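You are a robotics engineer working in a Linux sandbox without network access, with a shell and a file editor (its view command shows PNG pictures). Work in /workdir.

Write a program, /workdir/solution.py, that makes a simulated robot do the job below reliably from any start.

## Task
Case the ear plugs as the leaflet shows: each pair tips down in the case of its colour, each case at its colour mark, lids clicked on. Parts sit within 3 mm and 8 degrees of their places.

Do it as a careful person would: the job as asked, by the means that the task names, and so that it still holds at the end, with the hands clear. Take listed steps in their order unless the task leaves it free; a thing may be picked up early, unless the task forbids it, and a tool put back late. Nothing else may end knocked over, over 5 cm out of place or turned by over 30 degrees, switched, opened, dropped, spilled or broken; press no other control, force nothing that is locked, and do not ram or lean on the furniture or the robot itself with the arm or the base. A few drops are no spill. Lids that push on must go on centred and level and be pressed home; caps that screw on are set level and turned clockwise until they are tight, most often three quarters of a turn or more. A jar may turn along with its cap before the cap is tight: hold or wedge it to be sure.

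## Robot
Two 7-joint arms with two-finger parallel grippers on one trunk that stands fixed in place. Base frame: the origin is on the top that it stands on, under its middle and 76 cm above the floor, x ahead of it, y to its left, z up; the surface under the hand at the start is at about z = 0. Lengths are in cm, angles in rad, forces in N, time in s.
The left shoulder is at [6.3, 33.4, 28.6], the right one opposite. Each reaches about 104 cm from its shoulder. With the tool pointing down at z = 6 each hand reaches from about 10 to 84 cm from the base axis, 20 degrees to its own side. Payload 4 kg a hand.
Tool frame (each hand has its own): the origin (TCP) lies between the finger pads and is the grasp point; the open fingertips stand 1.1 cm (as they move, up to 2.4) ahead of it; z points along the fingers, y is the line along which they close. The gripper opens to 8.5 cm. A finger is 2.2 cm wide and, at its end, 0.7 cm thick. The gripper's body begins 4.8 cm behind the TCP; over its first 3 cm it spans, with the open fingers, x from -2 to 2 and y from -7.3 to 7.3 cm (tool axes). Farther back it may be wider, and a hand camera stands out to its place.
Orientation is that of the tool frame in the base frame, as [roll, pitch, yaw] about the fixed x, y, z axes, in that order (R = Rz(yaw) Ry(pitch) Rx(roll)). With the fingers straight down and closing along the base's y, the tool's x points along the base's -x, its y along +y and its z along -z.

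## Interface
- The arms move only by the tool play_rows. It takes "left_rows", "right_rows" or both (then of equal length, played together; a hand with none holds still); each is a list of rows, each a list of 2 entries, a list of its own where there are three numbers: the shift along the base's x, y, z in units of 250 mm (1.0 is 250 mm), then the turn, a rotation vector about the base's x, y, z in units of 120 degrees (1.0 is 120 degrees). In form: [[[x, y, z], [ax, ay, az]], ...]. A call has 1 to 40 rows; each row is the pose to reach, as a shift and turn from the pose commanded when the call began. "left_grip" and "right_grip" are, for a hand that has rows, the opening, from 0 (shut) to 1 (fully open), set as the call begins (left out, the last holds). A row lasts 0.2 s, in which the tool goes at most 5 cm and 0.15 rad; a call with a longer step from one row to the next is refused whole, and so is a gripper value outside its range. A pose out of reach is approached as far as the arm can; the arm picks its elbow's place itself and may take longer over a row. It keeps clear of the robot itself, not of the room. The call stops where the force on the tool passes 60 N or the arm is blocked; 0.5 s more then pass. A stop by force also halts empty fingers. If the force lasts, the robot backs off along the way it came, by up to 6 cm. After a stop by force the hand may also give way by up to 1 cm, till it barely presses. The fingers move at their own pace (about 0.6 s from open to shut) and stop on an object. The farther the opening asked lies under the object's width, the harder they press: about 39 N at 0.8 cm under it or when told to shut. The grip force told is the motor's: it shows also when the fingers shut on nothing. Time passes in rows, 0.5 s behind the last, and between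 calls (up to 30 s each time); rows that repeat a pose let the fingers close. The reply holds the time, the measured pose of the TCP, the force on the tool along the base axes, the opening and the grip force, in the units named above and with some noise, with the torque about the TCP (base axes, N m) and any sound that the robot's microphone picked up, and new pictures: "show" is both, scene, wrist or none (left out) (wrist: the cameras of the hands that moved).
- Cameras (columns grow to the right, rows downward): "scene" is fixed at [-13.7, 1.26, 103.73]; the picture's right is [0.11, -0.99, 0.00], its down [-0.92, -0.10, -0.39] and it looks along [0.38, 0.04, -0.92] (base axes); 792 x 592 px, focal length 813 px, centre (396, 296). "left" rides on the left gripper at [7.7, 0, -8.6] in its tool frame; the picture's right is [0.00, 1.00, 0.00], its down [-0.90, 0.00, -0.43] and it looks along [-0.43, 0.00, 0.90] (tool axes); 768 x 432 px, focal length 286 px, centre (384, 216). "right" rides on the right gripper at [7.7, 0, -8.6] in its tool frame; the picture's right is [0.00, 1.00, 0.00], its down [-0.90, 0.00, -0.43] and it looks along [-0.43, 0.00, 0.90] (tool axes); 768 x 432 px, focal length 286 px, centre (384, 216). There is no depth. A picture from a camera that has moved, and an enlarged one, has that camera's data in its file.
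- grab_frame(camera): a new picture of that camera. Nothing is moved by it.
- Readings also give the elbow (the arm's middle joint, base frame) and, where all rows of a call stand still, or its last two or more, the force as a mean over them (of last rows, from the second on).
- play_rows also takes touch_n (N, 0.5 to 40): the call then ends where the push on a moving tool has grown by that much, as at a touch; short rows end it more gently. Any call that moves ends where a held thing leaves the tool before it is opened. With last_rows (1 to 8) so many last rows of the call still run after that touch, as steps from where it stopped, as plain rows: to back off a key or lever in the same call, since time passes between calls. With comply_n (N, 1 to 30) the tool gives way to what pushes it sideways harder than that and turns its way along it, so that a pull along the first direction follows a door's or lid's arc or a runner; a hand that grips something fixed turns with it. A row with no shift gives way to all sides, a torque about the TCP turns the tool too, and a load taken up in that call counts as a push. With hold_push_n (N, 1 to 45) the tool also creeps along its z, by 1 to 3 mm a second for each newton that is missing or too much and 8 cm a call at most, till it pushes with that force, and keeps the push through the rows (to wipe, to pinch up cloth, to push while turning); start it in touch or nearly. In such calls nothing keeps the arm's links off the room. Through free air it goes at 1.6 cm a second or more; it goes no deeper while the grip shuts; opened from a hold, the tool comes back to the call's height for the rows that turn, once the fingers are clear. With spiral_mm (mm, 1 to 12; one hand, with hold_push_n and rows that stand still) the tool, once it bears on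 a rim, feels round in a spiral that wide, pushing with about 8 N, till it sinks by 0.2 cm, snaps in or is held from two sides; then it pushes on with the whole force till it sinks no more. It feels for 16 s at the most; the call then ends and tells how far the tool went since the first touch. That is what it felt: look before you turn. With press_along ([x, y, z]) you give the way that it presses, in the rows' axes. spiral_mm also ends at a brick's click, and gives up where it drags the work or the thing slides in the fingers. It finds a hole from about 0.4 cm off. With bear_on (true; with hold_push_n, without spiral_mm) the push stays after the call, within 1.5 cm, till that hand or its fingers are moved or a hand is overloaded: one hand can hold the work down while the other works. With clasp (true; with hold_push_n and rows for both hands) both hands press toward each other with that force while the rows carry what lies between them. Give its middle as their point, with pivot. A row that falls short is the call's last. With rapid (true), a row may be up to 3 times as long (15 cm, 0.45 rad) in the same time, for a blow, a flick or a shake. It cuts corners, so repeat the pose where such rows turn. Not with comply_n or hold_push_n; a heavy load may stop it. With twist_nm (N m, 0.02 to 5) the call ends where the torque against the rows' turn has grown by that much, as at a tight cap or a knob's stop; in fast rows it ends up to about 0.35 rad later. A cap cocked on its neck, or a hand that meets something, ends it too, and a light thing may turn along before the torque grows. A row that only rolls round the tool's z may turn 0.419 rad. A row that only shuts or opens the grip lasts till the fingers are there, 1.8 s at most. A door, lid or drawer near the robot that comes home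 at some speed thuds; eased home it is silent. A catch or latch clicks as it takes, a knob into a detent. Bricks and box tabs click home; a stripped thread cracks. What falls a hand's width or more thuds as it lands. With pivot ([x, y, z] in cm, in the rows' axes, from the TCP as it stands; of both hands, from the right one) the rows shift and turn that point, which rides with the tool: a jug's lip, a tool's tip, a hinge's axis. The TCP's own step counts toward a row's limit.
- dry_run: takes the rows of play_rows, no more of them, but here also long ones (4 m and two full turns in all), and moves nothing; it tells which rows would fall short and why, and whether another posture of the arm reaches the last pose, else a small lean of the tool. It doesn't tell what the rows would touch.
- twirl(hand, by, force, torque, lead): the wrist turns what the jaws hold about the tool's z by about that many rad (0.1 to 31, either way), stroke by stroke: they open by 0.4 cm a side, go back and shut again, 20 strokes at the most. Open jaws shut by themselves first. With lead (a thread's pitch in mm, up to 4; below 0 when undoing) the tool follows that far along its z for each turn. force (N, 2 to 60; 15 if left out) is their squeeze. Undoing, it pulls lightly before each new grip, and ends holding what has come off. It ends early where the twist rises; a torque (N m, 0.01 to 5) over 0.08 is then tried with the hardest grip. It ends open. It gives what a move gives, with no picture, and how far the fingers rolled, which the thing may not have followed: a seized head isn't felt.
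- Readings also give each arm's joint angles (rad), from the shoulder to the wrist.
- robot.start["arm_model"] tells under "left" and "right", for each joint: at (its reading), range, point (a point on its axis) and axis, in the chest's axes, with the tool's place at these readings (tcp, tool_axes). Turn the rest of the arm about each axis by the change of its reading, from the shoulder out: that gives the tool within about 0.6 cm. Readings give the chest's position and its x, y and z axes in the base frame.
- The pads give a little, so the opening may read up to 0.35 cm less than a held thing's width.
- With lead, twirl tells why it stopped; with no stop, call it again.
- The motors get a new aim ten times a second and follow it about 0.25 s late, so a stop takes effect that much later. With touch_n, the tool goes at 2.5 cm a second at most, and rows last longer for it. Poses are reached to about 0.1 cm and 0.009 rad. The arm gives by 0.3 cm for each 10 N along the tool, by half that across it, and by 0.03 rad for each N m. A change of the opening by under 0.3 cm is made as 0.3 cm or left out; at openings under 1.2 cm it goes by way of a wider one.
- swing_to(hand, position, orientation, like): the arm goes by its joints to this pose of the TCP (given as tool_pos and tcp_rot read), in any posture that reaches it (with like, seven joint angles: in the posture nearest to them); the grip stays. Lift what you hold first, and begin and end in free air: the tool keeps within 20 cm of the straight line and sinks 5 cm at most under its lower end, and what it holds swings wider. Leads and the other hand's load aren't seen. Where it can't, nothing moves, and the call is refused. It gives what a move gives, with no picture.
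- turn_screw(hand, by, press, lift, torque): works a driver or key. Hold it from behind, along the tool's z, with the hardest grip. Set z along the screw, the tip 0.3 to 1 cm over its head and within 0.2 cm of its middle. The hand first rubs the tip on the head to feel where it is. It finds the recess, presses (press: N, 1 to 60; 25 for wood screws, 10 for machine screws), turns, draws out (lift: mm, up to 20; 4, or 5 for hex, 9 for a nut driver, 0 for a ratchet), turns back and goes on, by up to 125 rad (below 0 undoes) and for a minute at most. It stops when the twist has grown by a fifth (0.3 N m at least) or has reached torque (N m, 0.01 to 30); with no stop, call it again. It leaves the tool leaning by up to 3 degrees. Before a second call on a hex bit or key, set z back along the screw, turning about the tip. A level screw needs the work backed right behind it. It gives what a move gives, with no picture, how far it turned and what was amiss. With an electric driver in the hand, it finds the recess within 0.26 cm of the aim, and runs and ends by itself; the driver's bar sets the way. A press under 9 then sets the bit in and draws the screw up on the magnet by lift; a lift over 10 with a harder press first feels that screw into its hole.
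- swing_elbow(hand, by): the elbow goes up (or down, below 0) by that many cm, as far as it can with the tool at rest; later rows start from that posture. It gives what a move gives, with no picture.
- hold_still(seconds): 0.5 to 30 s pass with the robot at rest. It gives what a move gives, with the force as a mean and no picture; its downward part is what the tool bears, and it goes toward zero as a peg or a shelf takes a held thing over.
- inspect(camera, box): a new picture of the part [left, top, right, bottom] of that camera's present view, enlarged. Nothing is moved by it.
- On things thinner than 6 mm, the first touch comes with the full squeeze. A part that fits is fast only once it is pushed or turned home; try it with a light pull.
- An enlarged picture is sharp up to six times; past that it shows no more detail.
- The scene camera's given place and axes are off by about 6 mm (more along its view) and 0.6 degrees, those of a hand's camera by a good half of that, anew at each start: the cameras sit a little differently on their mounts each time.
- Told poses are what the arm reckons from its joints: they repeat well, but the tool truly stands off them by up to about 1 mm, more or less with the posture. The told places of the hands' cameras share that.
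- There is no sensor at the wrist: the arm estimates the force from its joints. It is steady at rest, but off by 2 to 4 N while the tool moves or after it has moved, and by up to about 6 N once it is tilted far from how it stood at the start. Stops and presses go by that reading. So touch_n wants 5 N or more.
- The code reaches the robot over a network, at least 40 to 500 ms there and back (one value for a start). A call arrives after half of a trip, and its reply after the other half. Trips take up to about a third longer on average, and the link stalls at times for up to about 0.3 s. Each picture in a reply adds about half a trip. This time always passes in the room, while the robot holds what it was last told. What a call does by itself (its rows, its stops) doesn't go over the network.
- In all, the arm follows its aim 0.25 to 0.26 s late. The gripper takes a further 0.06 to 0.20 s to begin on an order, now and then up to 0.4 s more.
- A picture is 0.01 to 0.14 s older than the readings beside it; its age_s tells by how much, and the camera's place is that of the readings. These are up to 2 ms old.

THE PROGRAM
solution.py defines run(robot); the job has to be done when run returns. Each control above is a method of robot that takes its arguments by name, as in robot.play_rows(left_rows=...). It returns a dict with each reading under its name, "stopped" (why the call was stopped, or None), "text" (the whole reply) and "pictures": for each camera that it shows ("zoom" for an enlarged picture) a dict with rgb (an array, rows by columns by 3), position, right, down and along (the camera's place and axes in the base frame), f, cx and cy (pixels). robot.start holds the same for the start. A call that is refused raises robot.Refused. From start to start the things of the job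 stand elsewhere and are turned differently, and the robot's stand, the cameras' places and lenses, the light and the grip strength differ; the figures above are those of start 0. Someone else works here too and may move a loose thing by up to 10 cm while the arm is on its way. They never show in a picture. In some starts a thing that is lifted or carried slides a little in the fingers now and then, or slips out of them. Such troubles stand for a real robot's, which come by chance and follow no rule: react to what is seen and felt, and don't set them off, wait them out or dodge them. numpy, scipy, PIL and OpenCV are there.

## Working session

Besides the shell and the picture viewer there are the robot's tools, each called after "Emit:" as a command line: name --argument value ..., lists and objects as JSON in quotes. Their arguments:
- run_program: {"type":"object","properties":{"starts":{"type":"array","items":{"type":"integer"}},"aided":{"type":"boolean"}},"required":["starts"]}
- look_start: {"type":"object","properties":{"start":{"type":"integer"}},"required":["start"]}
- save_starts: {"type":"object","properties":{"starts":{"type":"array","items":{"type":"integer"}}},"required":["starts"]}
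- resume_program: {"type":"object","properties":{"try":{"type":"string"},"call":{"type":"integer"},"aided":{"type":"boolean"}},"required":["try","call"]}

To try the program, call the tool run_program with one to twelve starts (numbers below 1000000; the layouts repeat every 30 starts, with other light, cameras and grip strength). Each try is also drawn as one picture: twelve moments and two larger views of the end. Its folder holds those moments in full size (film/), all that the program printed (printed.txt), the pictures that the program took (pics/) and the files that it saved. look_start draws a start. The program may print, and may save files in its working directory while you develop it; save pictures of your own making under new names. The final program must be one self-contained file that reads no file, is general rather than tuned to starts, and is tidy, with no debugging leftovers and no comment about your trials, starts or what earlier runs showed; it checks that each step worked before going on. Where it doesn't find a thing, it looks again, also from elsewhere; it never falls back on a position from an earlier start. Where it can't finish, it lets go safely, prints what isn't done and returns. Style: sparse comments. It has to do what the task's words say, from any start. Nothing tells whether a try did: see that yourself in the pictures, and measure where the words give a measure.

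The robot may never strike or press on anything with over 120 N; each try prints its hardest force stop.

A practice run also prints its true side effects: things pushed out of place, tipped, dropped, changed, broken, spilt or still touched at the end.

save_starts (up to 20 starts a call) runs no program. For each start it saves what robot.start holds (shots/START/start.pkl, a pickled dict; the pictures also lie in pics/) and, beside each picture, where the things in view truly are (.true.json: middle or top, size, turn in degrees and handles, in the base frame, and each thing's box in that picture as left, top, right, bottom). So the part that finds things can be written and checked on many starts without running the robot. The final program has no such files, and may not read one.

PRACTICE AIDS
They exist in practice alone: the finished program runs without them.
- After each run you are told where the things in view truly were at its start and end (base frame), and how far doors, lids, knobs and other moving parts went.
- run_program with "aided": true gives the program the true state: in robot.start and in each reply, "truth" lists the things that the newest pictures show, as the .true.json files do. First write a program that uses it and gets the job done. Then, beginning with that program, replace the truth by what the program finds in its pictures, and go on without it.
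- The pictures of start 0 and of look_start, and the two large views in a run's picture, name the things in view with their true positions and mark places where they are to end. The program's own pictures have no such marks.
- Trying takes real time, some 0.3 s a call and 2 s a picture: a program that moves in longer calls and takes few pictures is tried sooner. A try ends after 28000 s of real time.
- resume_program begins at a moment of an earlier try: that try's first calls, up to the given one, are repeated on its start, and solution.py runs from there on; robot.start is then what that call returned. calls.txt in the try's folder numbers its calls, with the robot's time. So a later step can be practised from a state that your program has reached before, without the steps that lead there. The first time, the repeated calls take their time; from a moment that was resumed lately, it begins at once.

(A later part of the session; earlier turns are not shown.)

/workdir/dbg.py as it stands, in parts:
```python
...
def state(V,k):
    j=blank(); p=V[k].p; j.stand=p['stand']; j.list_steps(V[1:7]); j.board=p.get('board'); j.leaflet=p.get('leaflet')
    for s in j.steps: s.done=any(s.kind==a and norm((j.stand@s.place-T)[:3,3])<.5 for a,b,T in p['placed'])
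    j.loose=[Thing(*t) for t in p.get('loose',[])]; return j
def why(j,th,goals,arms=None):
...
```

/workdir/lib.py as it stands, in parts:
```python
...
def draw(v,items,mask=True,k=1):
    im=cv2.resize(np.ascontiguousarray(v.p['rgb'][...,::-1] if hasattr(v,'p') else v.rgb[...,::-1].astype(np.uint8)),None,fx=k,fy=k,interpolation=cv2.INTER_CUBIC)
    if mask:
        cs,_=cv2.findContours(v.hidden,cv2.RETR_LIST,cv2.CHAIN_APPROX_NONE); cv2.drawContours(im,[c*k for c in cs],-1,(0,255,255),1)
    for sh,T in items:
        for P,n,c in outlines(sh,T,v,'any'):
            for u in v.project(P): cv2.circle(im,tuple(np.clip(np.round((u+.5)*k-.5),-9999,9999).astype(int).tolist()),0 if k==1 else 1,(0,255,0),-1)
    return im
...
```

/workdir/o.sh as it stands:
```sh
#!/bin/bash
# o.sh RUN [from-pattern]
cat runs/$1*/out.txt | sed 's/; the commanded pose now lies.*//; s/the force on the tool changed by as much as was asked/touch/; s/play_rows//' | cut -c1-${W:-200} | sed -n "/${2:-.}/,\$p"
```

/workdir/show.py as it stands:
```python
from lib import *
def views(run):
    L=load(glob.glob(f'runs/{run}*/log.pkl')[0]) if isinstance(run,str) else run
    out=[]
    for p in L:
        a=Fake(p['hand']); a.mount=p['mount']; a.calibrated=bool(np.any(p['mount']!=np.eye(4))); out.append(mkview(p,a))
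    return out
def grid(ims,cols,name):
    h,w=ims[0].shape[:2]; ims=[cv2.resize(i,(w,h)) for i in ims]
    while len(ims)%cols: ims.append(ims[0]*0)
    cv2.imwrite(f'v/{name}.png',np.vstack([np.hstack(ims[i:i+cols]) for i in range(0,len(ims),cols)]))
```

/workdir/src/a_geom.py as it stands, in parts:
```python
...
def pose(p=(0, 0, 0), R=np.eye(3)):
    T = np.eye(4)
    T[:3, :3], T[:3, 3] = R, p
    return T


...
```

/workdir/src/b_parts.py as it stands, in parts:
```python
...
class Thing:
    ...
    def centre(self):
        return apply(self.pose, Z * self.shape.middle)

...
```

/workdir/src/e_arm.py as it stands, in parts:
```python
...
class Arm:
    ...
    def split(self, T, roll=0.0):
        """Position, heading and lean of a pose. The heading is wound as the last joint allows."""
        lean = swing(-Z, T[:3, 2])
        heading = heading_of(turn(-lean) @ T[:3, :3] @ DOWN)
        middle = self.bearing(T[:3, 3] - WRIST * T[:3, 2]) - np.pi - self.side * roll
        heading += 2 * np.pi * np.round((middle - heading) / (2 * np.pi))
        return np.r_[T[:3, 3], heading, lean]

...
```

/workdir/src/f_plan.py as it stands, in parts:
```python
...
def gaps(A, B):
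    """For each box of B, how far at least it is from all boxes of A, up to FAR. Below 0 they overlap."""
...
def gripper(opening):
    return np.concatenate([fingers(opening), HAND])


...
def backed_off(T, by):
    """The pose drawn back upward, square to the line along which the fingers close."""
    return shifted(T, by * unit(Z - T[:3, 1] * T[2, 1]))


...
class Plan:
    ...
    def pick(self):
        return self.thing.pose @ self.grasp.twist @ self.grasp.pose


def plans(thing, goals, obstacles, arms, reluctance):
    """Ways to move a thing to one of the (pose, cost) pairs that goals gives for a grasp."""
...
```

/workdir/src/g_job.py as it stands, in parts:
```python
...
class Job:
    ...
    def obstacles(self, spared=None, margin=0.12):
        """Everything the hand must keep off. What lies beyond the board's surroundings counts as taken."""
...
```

View /workdir/v/a.png

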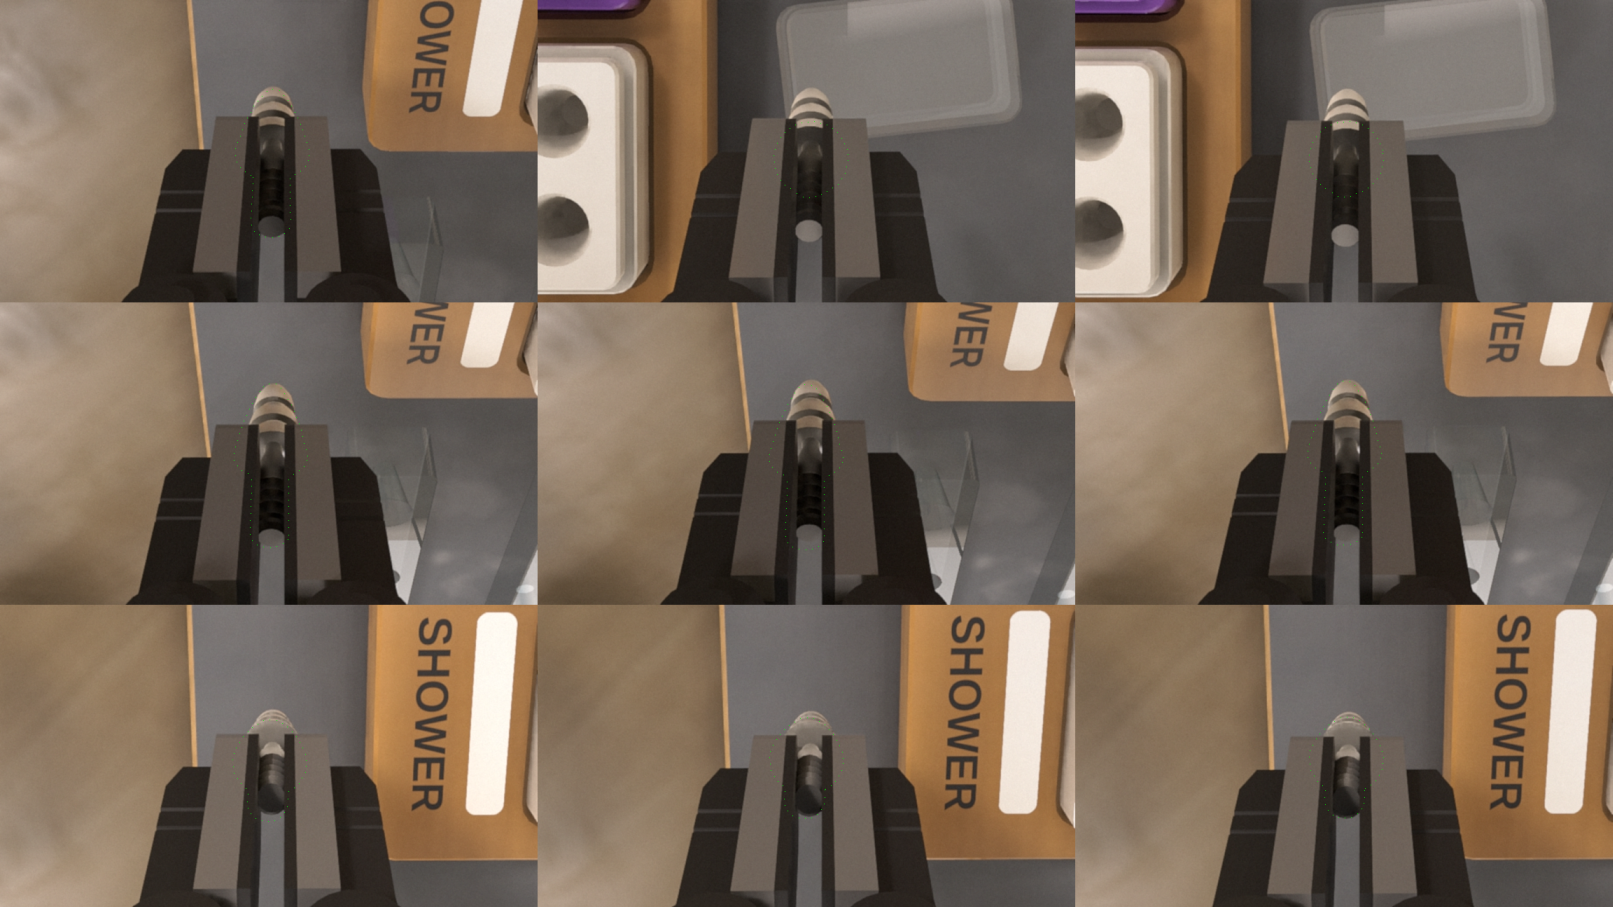

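```bash
cd /workdir && W=170 ./o.sh 019_start14 | grep -v dry_run | awk '/ASIDE/{f=1} f' | head -40; python3 sm.py 019_start12; python3 sm.py 019_start15
```

```text
[312 379s]   plan left ASIDE cost 2.3 open 2.7 at [ 30.1 -36.6   0.6] head -262>-90 lean 10>10
[318 390s]   seen teal plug [ 30.08 -36.58   0.6 ] tilt 80 sc 0.88 | err [-0.02  0.02 -0.  ] ttilt 79 dyaw 0.0
[328 409s]     .  [[-1.3, 1.2, 0.7]] ["stopped in row 7 (left hand): touch
[328 409s]   FAIL the teal plug slipped out w 0.53
[329 410s]     .  [[-0.7, 0.7, -0.7]] ["stopped in row 2 (left hand): touch
[357 450s] stock tp0.80 cl0.77 pp0.69 pp0.55 wp0.64 wp0.58 cl0.79 cl0.64 cl0.54 cl0.48 leaflet [17.1 13.9]
[364 476s]   plan left direct cost 5.8 open 2.0 at [33.3 19.8  1.5] head -269>-270 lean 50>30
[370 482s]   seen teal plug [33.25 19.75  1.5 ] tilt 80 sc 0.90 | err [-0.05 -0.05 -0.  ] ttilt 79 dyaw 0.0
[377 492s]     .  [[-0.3, 0.6, 1.2]] ['stopped in row 10 (left hand): the held thing left the tool; the commanded pose is now the measured one']
[377 492s]   FAIL the left arm didn't get there: stopped in row 10 (left hand): the held thing left the tool; the commanded pose is now the measured one w 0.0
[403 525s] stock wp0.47 cl0.74 cl0.50 cl0.48 pp0.69 pp0.55 wp0.64 wp0.58 cl0.79 cl0.64 leaflet [17.1 13.9]
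[427 559s] stock pp0.72 pp0.55 wp0.63 wp0.61 cl0.94 cl0.77 wp0.47 cl0.74 cl0.50 cl0.48 leaflet [17.2 13.9]
[452 597s] stock cl0.85 cl0.79 cl0.46 cl0.46 pp0.72 pp0.55 wp0.63 wp0.61 cl0.94 cl0.77 wp0.47 cl0.50 leaflet [17.1 13.9]
[476 633s] stock pp0.69 pp0.52 wp0.62 wp0.60 cl0.88 cl0.72 cl0.46 cl0.85 cl0.46 cl0.46 wp0.47 cl0.50 leaflet [17.2 13.9]
[476 633s]   FAIL no teal plug is in sight w 8.52
[502 670s] stock cl0.88 cl0.70 pp0.69 pp0.52 wp0.62 wp0.60 cl0.88 cl0.72 cl0.46 wp0.47 cl0.50 leaflet [17.1 13.9]
[526 706s] stock pp0.71 pp0.52 wp0.67 wp0.61 cl0.78 cl0.62 cl0.48 cl0.88 cl0.70 cl0.46 wp0.47 cl0.50 leaflet [17.2 13.9]
[551 742s] stock wp0.48 cl0.78 cl0.68 cl0.52 pp0.71 pp0.52 wp0.67 wp0.61 cl0.78 cl0.62 cl0.48 cl0.46 leaflet [17.1 13.9]
[575 778s] stock pp0.74 pp0.58 wp0.68 wp0.56 cl0.88 cl0.67 wp0.48 cl0.78 cl0.68 cl0.52 cl0.48 cl0.46 leaflet [17.2 13.9]
[575 778s]   FAIL no teal plug is in sight w 8.52
[575 778s] ABORT
[575 778s] cpu 73
## 019_start12 [289 313s] cpu 40
 50 red case: seen red case [20.08 38.25 2.14] tilt 0 sc 0.51 | err [-2.22 6.85 0.04] ttilt 0 dyaw 0.3
 50 red case: FAIL the red case isn't where it was w 4.72
 277 teal plug: FAIL there is no free way w 1.6
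 282 teal plug: plan left direct cost 4.9 open 2.0 at [ 14.1 -11.7 0.6] head -358>-90 lean 30>50
 283 teal plug: FAIL there is no free way w 1.6
 288 teal plug: plan left direct cost 5.0 open 2.0 at [ 14.1 -11.7 0.6] head -178>-270 lean 30>50
 289 teal plug: FAIL there is no free way w 1.6
 289 teal plug: ABORT
## 019_start15 [269 372s] cpu 70
 58 red case: held red case [17.71 4.31 6.59] tilt 0 sc 0.87 | err [ 0.01 0.01 -0.11] ttilt 0 dyaw 0.1 moved [-0.03 0. -0.45] w 3.19
 73 teal case: seen teal case [25.94 14.36 2.29] tilt 15 sc 0.04 | err [-6.96 -3.14 0.19] ttilt 0 dyaw 84.8
 73 teal case: FAIL the teal case isn't where it was w 4.67
 208 red plug: plan left direct cost 4.4 open 2.0 at [ 31.3 -25. 1.5] head -351>-270 lean 30>50
 229 red plug: FAIL the red plug can't be got at w 1.6
 249 red plug: FAIL the red plug can't be got at w 8.47
 269 red plug: FAIL the red plug can't be got at w 8.47
 269 red plug: ABORT
```

```bash
cd /workdir && cat > t6.py <<'E'
from dbg import *
V=views('019_start12'); k=len(V)-1
j=state(V,k); print(V[k].p['name'],V[k].tool[:3,3],V[k].p['hand'])
for t in j.loose: print(t.name,t.centre.round(1),round(np.degrees(t.tilt)),t.pose[:3,2].round(2),round(t.score,2))
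th=[t for t in j.loose if t.name=='teal plug'][0]; st=[s for s in j.steps if s.kind=='plug' and s.colour=='teal'][1]
ob=j.obstacles(th)
P=sorted(plans(th,partial(j.seat_goals,st),ob,j.arms,lambda *_:0),key=lambda p:p.cost)
for p in P[:40:5]: print(p.arm.name,round(p.cost,1),p.pick[:3,3].round(1),p.pick[:3,2].round(2),p.pick[:3,1].round(2),[gaps(backed_off(p.pick,b)@gripper(p.opening),ob).min().round(2) for b in (0,3.5,7)], np.argmin(gaps(backed_off(p.pick,7)@gripper(p.opening),ob)))
V=views('019_start15'); k=len(V)-1
j=state(V,k)
for t in j.loose: print(t.name,t.centre.round(1),round(np.degrees(t.tilt)),t.pose[:3,2].round(2),round(t.score,2))
th=[t for t in j.loose if t.name=='red plug']; st=[s for s in j.steps if s.kind=='plug' and s.colour=='red'][1]
print(j.board[:3,3],[ (t['centre'],t['tilt']) for t in V[k-2].p['truth'] if 'plug' in t['name']])
grid([draw(v,[(t.shape,t.pose) for t in j.loose],False) for v in V[-2:]],2,'a')
E
python3 t6.py
```

```text
sits [25.47  9.12 11.58] left
teal plug [ 14.1 -11.7   0.6] 80 [-0.98 -0.03  0.17] 0.72
purple plug [ 30.1 -20.6   2.3] 0 [-0.  0.  1.] 0.99
purple plug [ 21.3 -26.7   2.4] 0 [-0.  0.  1.] 0.93
white plug [ 33.5 -22.8   2.3] 0 [ 0. -0.  1.] 0.92
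white plug [ 17.9 -18.7   2.3] 0 [-0. -0.  1.] 0.87
clear lid [37.9  0.2  2.1] 0 [-0.  0.  1.] 0.85
clear lid [38.7 -7.3  2.1] 3 [-0.04  0.    1.  ] 0.82
clear lid [44.1 -1.   1.5] 0 [ 0. -0.  1.] 0.59
clear lid [47.1 -0.8  3.3] 8 [0.12 0.08 0.99] 0.49
clear lid [35.3  9.5  2.1] 0 [-0.  0.  1.] 0.9
clear lid [35.3 18.3  2.1] 3 [-0.05  0.01  1.  ] 0.81
clear lid [18.5 53.   2. ] 24 [-0.1   0.4   0.91] 0.48
clear lid [20.8 51.3  1.4] 17 [ 0.05 -0.28  0.96] 0.45
left 4.0 [ 12.1 -11.8   2.8] [ 0.5   0.02 -0.87] [ 0.03 -1.   -0.  ] [np.float64(0.09), np.float64(1.52), np.float64(1.52)] 9
left 4.2 [ 12.3 -11.8   2.9] [ 0.5   0.02 -0.87] [ 0.03 -1.   -0.  ] [np.float64(0.22), np.float64(1.52), np.float64(1.52)] 9
left 4.3 [ 12.3 -11.8   2.9] [ 0.5   0.02 -0.87] [ 0.03 -1.   -0.  ] [np.float64(0.22), np.float64(1.52), np.float64(1.52)] 9
left 4.5 [ 12.5 -11.8   3.1] [ 0.5   0.02 -0.87] [ 0.03 -1.   -0.  ] [np.float64(0.34), np.float64(1.52), np.float64(1.52)] 9
left 4.5 [ 12.5 -11.8   3.1] [ 0.5   0.02 -0.87] [-0.03  1.    0.  ] [np.float64(0.34), np.float64(1.52), np.float64(1.52)] 9
right 4.6 [ 12.3 -11.8   2.8] [ 0.77  0.02 -0.64] [ 0.03 -1.   -0.  ] [np.float64(0.31), np.float64(1.58), np.float64(1.58)] 9
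right 4.6 [ 12.1 -11.8   2.6] [ 0.77  0.02 -0.64] [ 0.03 -1.   -0.  ] [np.float64(0.12), np.float64(1.58), np.float64(1.58)] 9
left 4.7 [ 12.3 -11.8   2.9] [ 0.64  0.02 -0.77] [ 0.03 -1.   -0.  ] [np.float64(0.22), np.float64(1.54), np.float64(1.54)] 9
teal plug [ 28.5 -40.9   1.3] 0 [-0.  0.  1.] 0.94
teal plug [ 22.  -21.4   2.2] 0 [-0.  0.  1.] 0.8
purple plug [ 23.3 -37.    2.2] 0 [-0.  0.  1.] 0.98
purple plug [ 32.4 -29.5   2.2] 0 [-0.  0.  1.] 0.96
white plug [ 31.3 -33.9   2.3] 0 [-0.  0.  1.] 0.89
white plug [ 17.4 -28.9   2.3] 0 [ 0. -0.  1.] 0.81
clear lid [35.4 -9.4  1.9] 6 [-0.11 -0.01  0.99] 0.87
clear lid [ 35.3 -18.2   2. ] 4 [-0.07  0.    1.  ] 0.86
clear lid [ 43.2 -11.    2.3] 13 [0.22 0.04 0.97] 0.52
clear lid [35.3 -0.4  2.1] 0 [0. 0. 1.] 0.88
clear lid [35.3  8.4  2.1] 0 [-0.  0.  1.] 0.87
clear lid [23.8 42.6  2.4] 19 [0.33 0.01 0.94] 0.49
[27.48348619 -5.09240664  0.90102874] [([19.3, -32.3, 2.4], 0), ([25.5, 5.5, 4.4], 0), ([22.0, -21.4, 2.4], 0), ([28.5, -40.9, 1.5], 0), ([23.3, -37.0, 2.4], 0), ([32.4, -29.5, 2.4], 0), ([17.4, -28.9, 2.4], 0), ([31.3, -33.9, 2.4], 0)]
```

View /workdir/v/a.png

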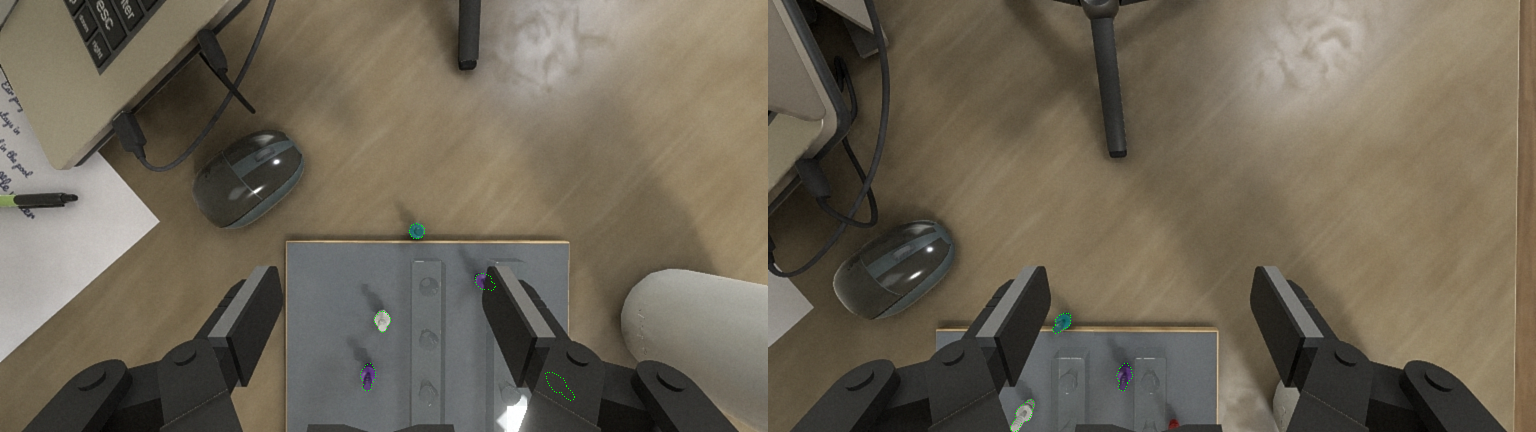

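```bash
cd /workdir && W=330 ./o.sh 019_start15 '\[20[0-9] ' | head -24; cat > t6.py <<'E'
from dbg import *
V=views('019_start15'); k=[k for k,v in enumerate(V) if v.p['call']<229][-1]
j=state(V,k)
th=[t for t in j.loose if t.name=='red plug']; st=[s for s in j.steps if s.kind=='plug' and s.colour=='red'][1]
print(V[k].p['name'],[(t.centre.round(2),t.tilt) for t in th],[s.done for s in j.steps])
why(j,th[0],partial(j.seat_goals,st))
E
python3 t6.py
```

```text
[206 266s] stock rp0.82 rp0.81 tp0.92 tp0.73 pp0.99 pp0.95 wp0.91 wp0.81 cl0.88 cl0.84 cl0.46 cl0.88 cl0.87 cl0.49 leaflet [17.1 17.3]
[208 266s]   plan left direct cost 4.4 open 2.0 at [ 31.3 -25.    1.5] head -351>-270 lean 30>50
[214 286s]   seen red plug [ 31.19 -24.94   1.5 ] tilt 80 sc 0.87 | err [-0.11  0.06  0.  ] ttilt 79 dyaw 0.0
[222 299s]   held red plug [17.77  5.49  8.54] tilt 0 sc 0.63 | err [-0.03 -0.01 -0.06] ttilt 1 dyaw 0.0 moved [ 0.01 -0.    0.12] w 0.51
[223 299s]   stand unseen 0.63
[226 306s]   lower short -0.02 off [ 0.04 -0.  ] stand [24.26 -4.94]
[229 308s]   sits True [-0.01 -0.06] red plug [25.47  5.51  4.4 ] tilt 0 sc 0.81 | err [-0.03  0.01  0.  ] ttilt 0 dyaw 0.0
[229 308s] == red plug
[229 308s]   FAIL the red plug can't be got at w 1.6
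[249 340s] stock rp0.83 tp0.94 tp0.80 pp0.98 pp0.96 wp0.89 wp0.81 cl0.87 cl0.86 cl0.52 cl0.88 cl0.87 cl0.49 leaflet [17.1 17.3]
[249 340s]   FAIL the red plug can't be got at w 8.47
[269 372s] stock rp0.88 tp0.92 tp0.77 pp0.98 pp0.93 wp0.81 wp0.79 cl0.87 cl0.55 cl0.88 cl0.87 cl0.49 leaflet [17.1 17.3]
[269 372s]   FAIL the red plug can't be got at w 8.47
[269 372s] ABORT
[269 372s] cpu 70
check_stand [(array([ 19.29, -32.32,   2.17]), np.float64(1.46870442402443e-07))] [True, True, True, True, False, False, False, False, False, False, False, False, False, False, False, False]
red plug [ 19.3 -32.3   2.2] 0 {'strain': 482, 'pick15/1': 440, 'pick15/0': 328, 'pick4/15': 36, 'pick2/12': 36, 'pick2/17': 31, 'pick3/15': 24, 'pick3/12': 24, 'pick1/17': 19, 'pick4/17': 18, 'pick2/16': 18, 'pick2/15': 18, 'pick2/13': 16, 'pick3/16': 12, 'pick13/13': 12, 'pick13/16': 12, 'pick4/14': 10, 'pick1/15': 10, 'pick1/14': 8, 'pick1/13': 8, 'pick1/16': 6, 'pick42/17': 6, 'pick1/11': 3, 'pick1/10': 3, 'pick23/17': 3, 'pick17/17': 1}
```

```bash
cd /workdir && W=150 ./o.sh 019_start23 'red lid' | head -14; grep -h -A12 '== .* lid' runs/01[689]_*/out.txt | grep 'lower short' | awk '{printf "%s ",$5}'
```

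```text
[426 558s] == red lid
[428 558s]   plan right direct cost 1.2 open 4.7 at [39.9 16.5  2.1] head -84>-90 lean 0>0
[434 564s]   seen clear lid [39.93 16.51  2.15] tilt 0 sc 0.94 | err [-0.07 -0.09  0.05] ttilt 0 dyaw -0.2
[442 574s]   held clear lid [22.57  9.15  8.86] tilt 0 sc 0.92 | err [-0.03 -0.05  0.06] ttilt 0 dyaw 0.2 moved [-0.08 -0.    0.01] w 3.2
[443 574s]   stand [ 0.05 -0.06] 0.89
[446 580s]     .  [[0.0, -0.3, -0.2]] ["stopped in row 6 (right hand): touch
[446 580s]   lower short 0.43 off [0.04 0.05] stand [29.16 -0.11]
[447 583s]     .  [[-0.6, -0.5, 2.0]] ['heard: snap', "stopped in row 12 (right hand): touch
[451 586s]   sits True [ 0.01 -0.  ] clear lid [30.39  9.19  5.35] tilt 0 sc 0.99 | err [-0.11 -0.11  0.05] ttilt 0 dyaw -0.2
[451 586s] == teal lid
[453 586s]   plan right direct cost 1.3 open 4.7 at [40.1  4.4  2.1] head -96>-90 lean 3>0
[459 591s]   seen clear lid [40.23  4.3   2.14] tilt 0 sc 0.95 | err [-0.07 -0.1   0.04] ttilt 0 dyaw -0.2
[467 601s]   held clear lid [22.63  2.91  8.55] tilt 0 sc 0.80 | err [-0.07 -0.09  0.05] ttilt 1 dyaw -0.2 moved [-0.08  0.   -0.26] w 3.2
[468 601s]   stand [0.05 0.02] 0.92
0.33 0.29 -0.03 0.36 0.07 0.45 0.08 0.01 0.04 0.06 -0.04 -0.39 0.43 0.09 0.41 0.38 
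```

```bash
cd /workdir && cat > solution.py <<'E'
import numpy as np
def run(robot):
    def say(n,r): print(n,r['right_tool_pos'],r['right_contact_force'],r['right_grip_width'],[l[:200] for l in r['text'].split('\n') if l and not l.startswith(('left_','right_','chest','time','truth','head ')) and 'joints allow' not in l])
    R=lambda *ps:[[[p[0]/25,p[1]/25,p[2]/25],[0,0,0]] for p in ps]
    say('start',robot.start)
    r=robot.play_rows(right_rows=R((0,0,1),(.22,.2,1),(.22,.2,1))); say('up',r)
    r=robot.play_rows(right_rows=R(*[(0,0,-.2*k) for k in range(1,9)]),touch_n=8); say('down',r)
    r=robot.play_rows(right_rows=[[[0,0,0],[0,0,0]]]*3,hold_push_n=30,spiral_mm=4,press_along=[0,0,-1]); say('spiral',r); print(r['time'],[k for k in r if not k.startswith(('left','right'))], r.get('heard'))
    r=robot.play_rows(right_rows=R(*[(0,0,-.2*k) for k in range(1,12)]),touch_n=30); say('press',r)
    r=robot.play_rows(right_rows=[[[0,0,0],[0,0,0]]]*3,right_grip=0.5); say('open',r)
    r=robot.play_rows(right_rows=[[[0,0,k/25],[0,0,0]] for k in (1.5,3,4)]); say('up',r)
E
```

```text
(no output)
```

Emit:
resume_program --try "019_start23" --call 446

```text
start 23: the program ran to its end; ended at 591 s after 6 calls; force stops 0; side effects: none; picture: runs/021_start23/film.png
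truly, at the start (base frame, cm): sample case middle [25.2, 33.0, 2.1], turned -83.0 degrees; sample ear plug middle [22.4, -25.9, 2.4], turned 110.0 degrees; sample ear plug middle [32.7, -19.0, 2.6], turned -90.0 degrees; sample case middle [32.4, 20.4, 2.1], turned -101.0 degrees; sample ear plug middle [29.0, -16.9, 2.4], turned -124.0 degrees; sample ear plug middle [31.2, -36.6, 0.6], turned -167.0 degrees; sample case middle [37.0, 30.2, 2.1], turned -79.0 degrees; sample ear plug middle [22.7, -29.5, 1.5], turned 137.0 degrees; sample ear plug middle [32.7, -23.2, 2.6], turned -90.0 degrees; sample case middle [20.0, 25.0, 2.0], turned 17.0 degrees; sample ear plug middle [22.9, -22.3, 2.4], turned 141.0 degrees; sample ear plug middle [37.8, -24.9, 2.4], turned 139.0 degrees; sample case lid middle [40.0, 16.6, 2.1], turned 96.0 degrees; sample case lid middle [40.3, 4.4, 2.1], turned -96.0 degrees; sample case lid middle [40.3, -4.4, 2.1], turned -87.0 degrees; sample case lid middle [40.3, -13.2, 2.1], turned -92.0 degrees
truly, at the end (base frame, cm): sample case middle [30.5, 9.3, 3.5], turned -90.0 degrees; sample ear plug middle [30.5, 10.5, 4.4], turned 107.0 degrees; sample ear plug middle [30.6, 8.2, 4.4], turned -90.0 degrees; sample case middle [30.5, 3.1, 3.5], turned -90.0 degrees; sample ear plug middle [30.5, 4.3, 4.4], turned -48.0 degrees; sample ear plug middle [30.5, 2.0, 4.4], turned 48.0 degrees; sample case middle [30.5, -3.1, 3.5], turned -90.0 degrees; sample ear plug middle [30.5, -4.3, 4.4], turned 118.0 degrees; sample ear plug middle [30.5, -2.0, 4.4], turned -76.0 degrees; sample case middle [30.5, -9.3, 3.5], turned 90.0 degrees; sample ear plug middle [30.4, -10.5, 4.4], turned 56.0 degrees; sample ear plug middle [30.4,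 -8.2, 4.4], turned 136.0 degrees; sample case lid middle [30.5, 9.3, 5.3], turned 90.0 degrees; sample case lid middle [40.3, 4.4, 2.1], turned -96.0 degrees; sample case lid middle [40.3, -4.4, 2.1], turned -87.0 degrees; sample case lid middle [40.3, -13.2, 2.1], turned -92.0 degrees
start [30.5, 9.22, 7.52] [0.0, -0.3, -0.2] 3.2 ["stopped in row 6 (right hand): the force on the tool changed by as much as was asked; the commanded pose now lies on the row's line, as far along as the tool got"]
up [30.72, 9.38, 8.52] [-2.6, -0.8, -0.9] 3.2 []
down [30.58, 9.35, 7.44] [-1.0, -1.4, 0.6] 3.2 ["stopped in row 8 (right hand): the force on the tool changed by as much as was asked; the commanded pose now lies on the row's line, as far along as the tool got"]
spiral [30.59, 9.3, 7.04] [0.0, -2.2, 1.1] 3.2 ['the right tool went since the first touch: [-0.03, -0.09, -0.39]', 'heard: snap', 'stopped in row 3 (right hand): it sank and bears again, or is held from two sides; the commanded pose is now the measured one']
586.4 ['stopped', 'text', 'time', 'the right tool went since the first touch', 'chest position', 'chest axes', 'heard', 'stopped in row 3 (right hand)', 'pictures'] snap
press [30.58, 9.32, 7.04] [0.6, -0.7, 2.4] 3.2 ["stopped in row 9 (right hand): the force on the tool changed by as much as was asked; the commanded pose now lies on the row's line, as far along as the tool got"]
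open [30.58, 9.33, 6.99] [0.5, -1.2, -1.0] 4.28 []
up [30.55, 9.3, 11.0] [-0.6, 0.5, -1.3] 4.28 []
```

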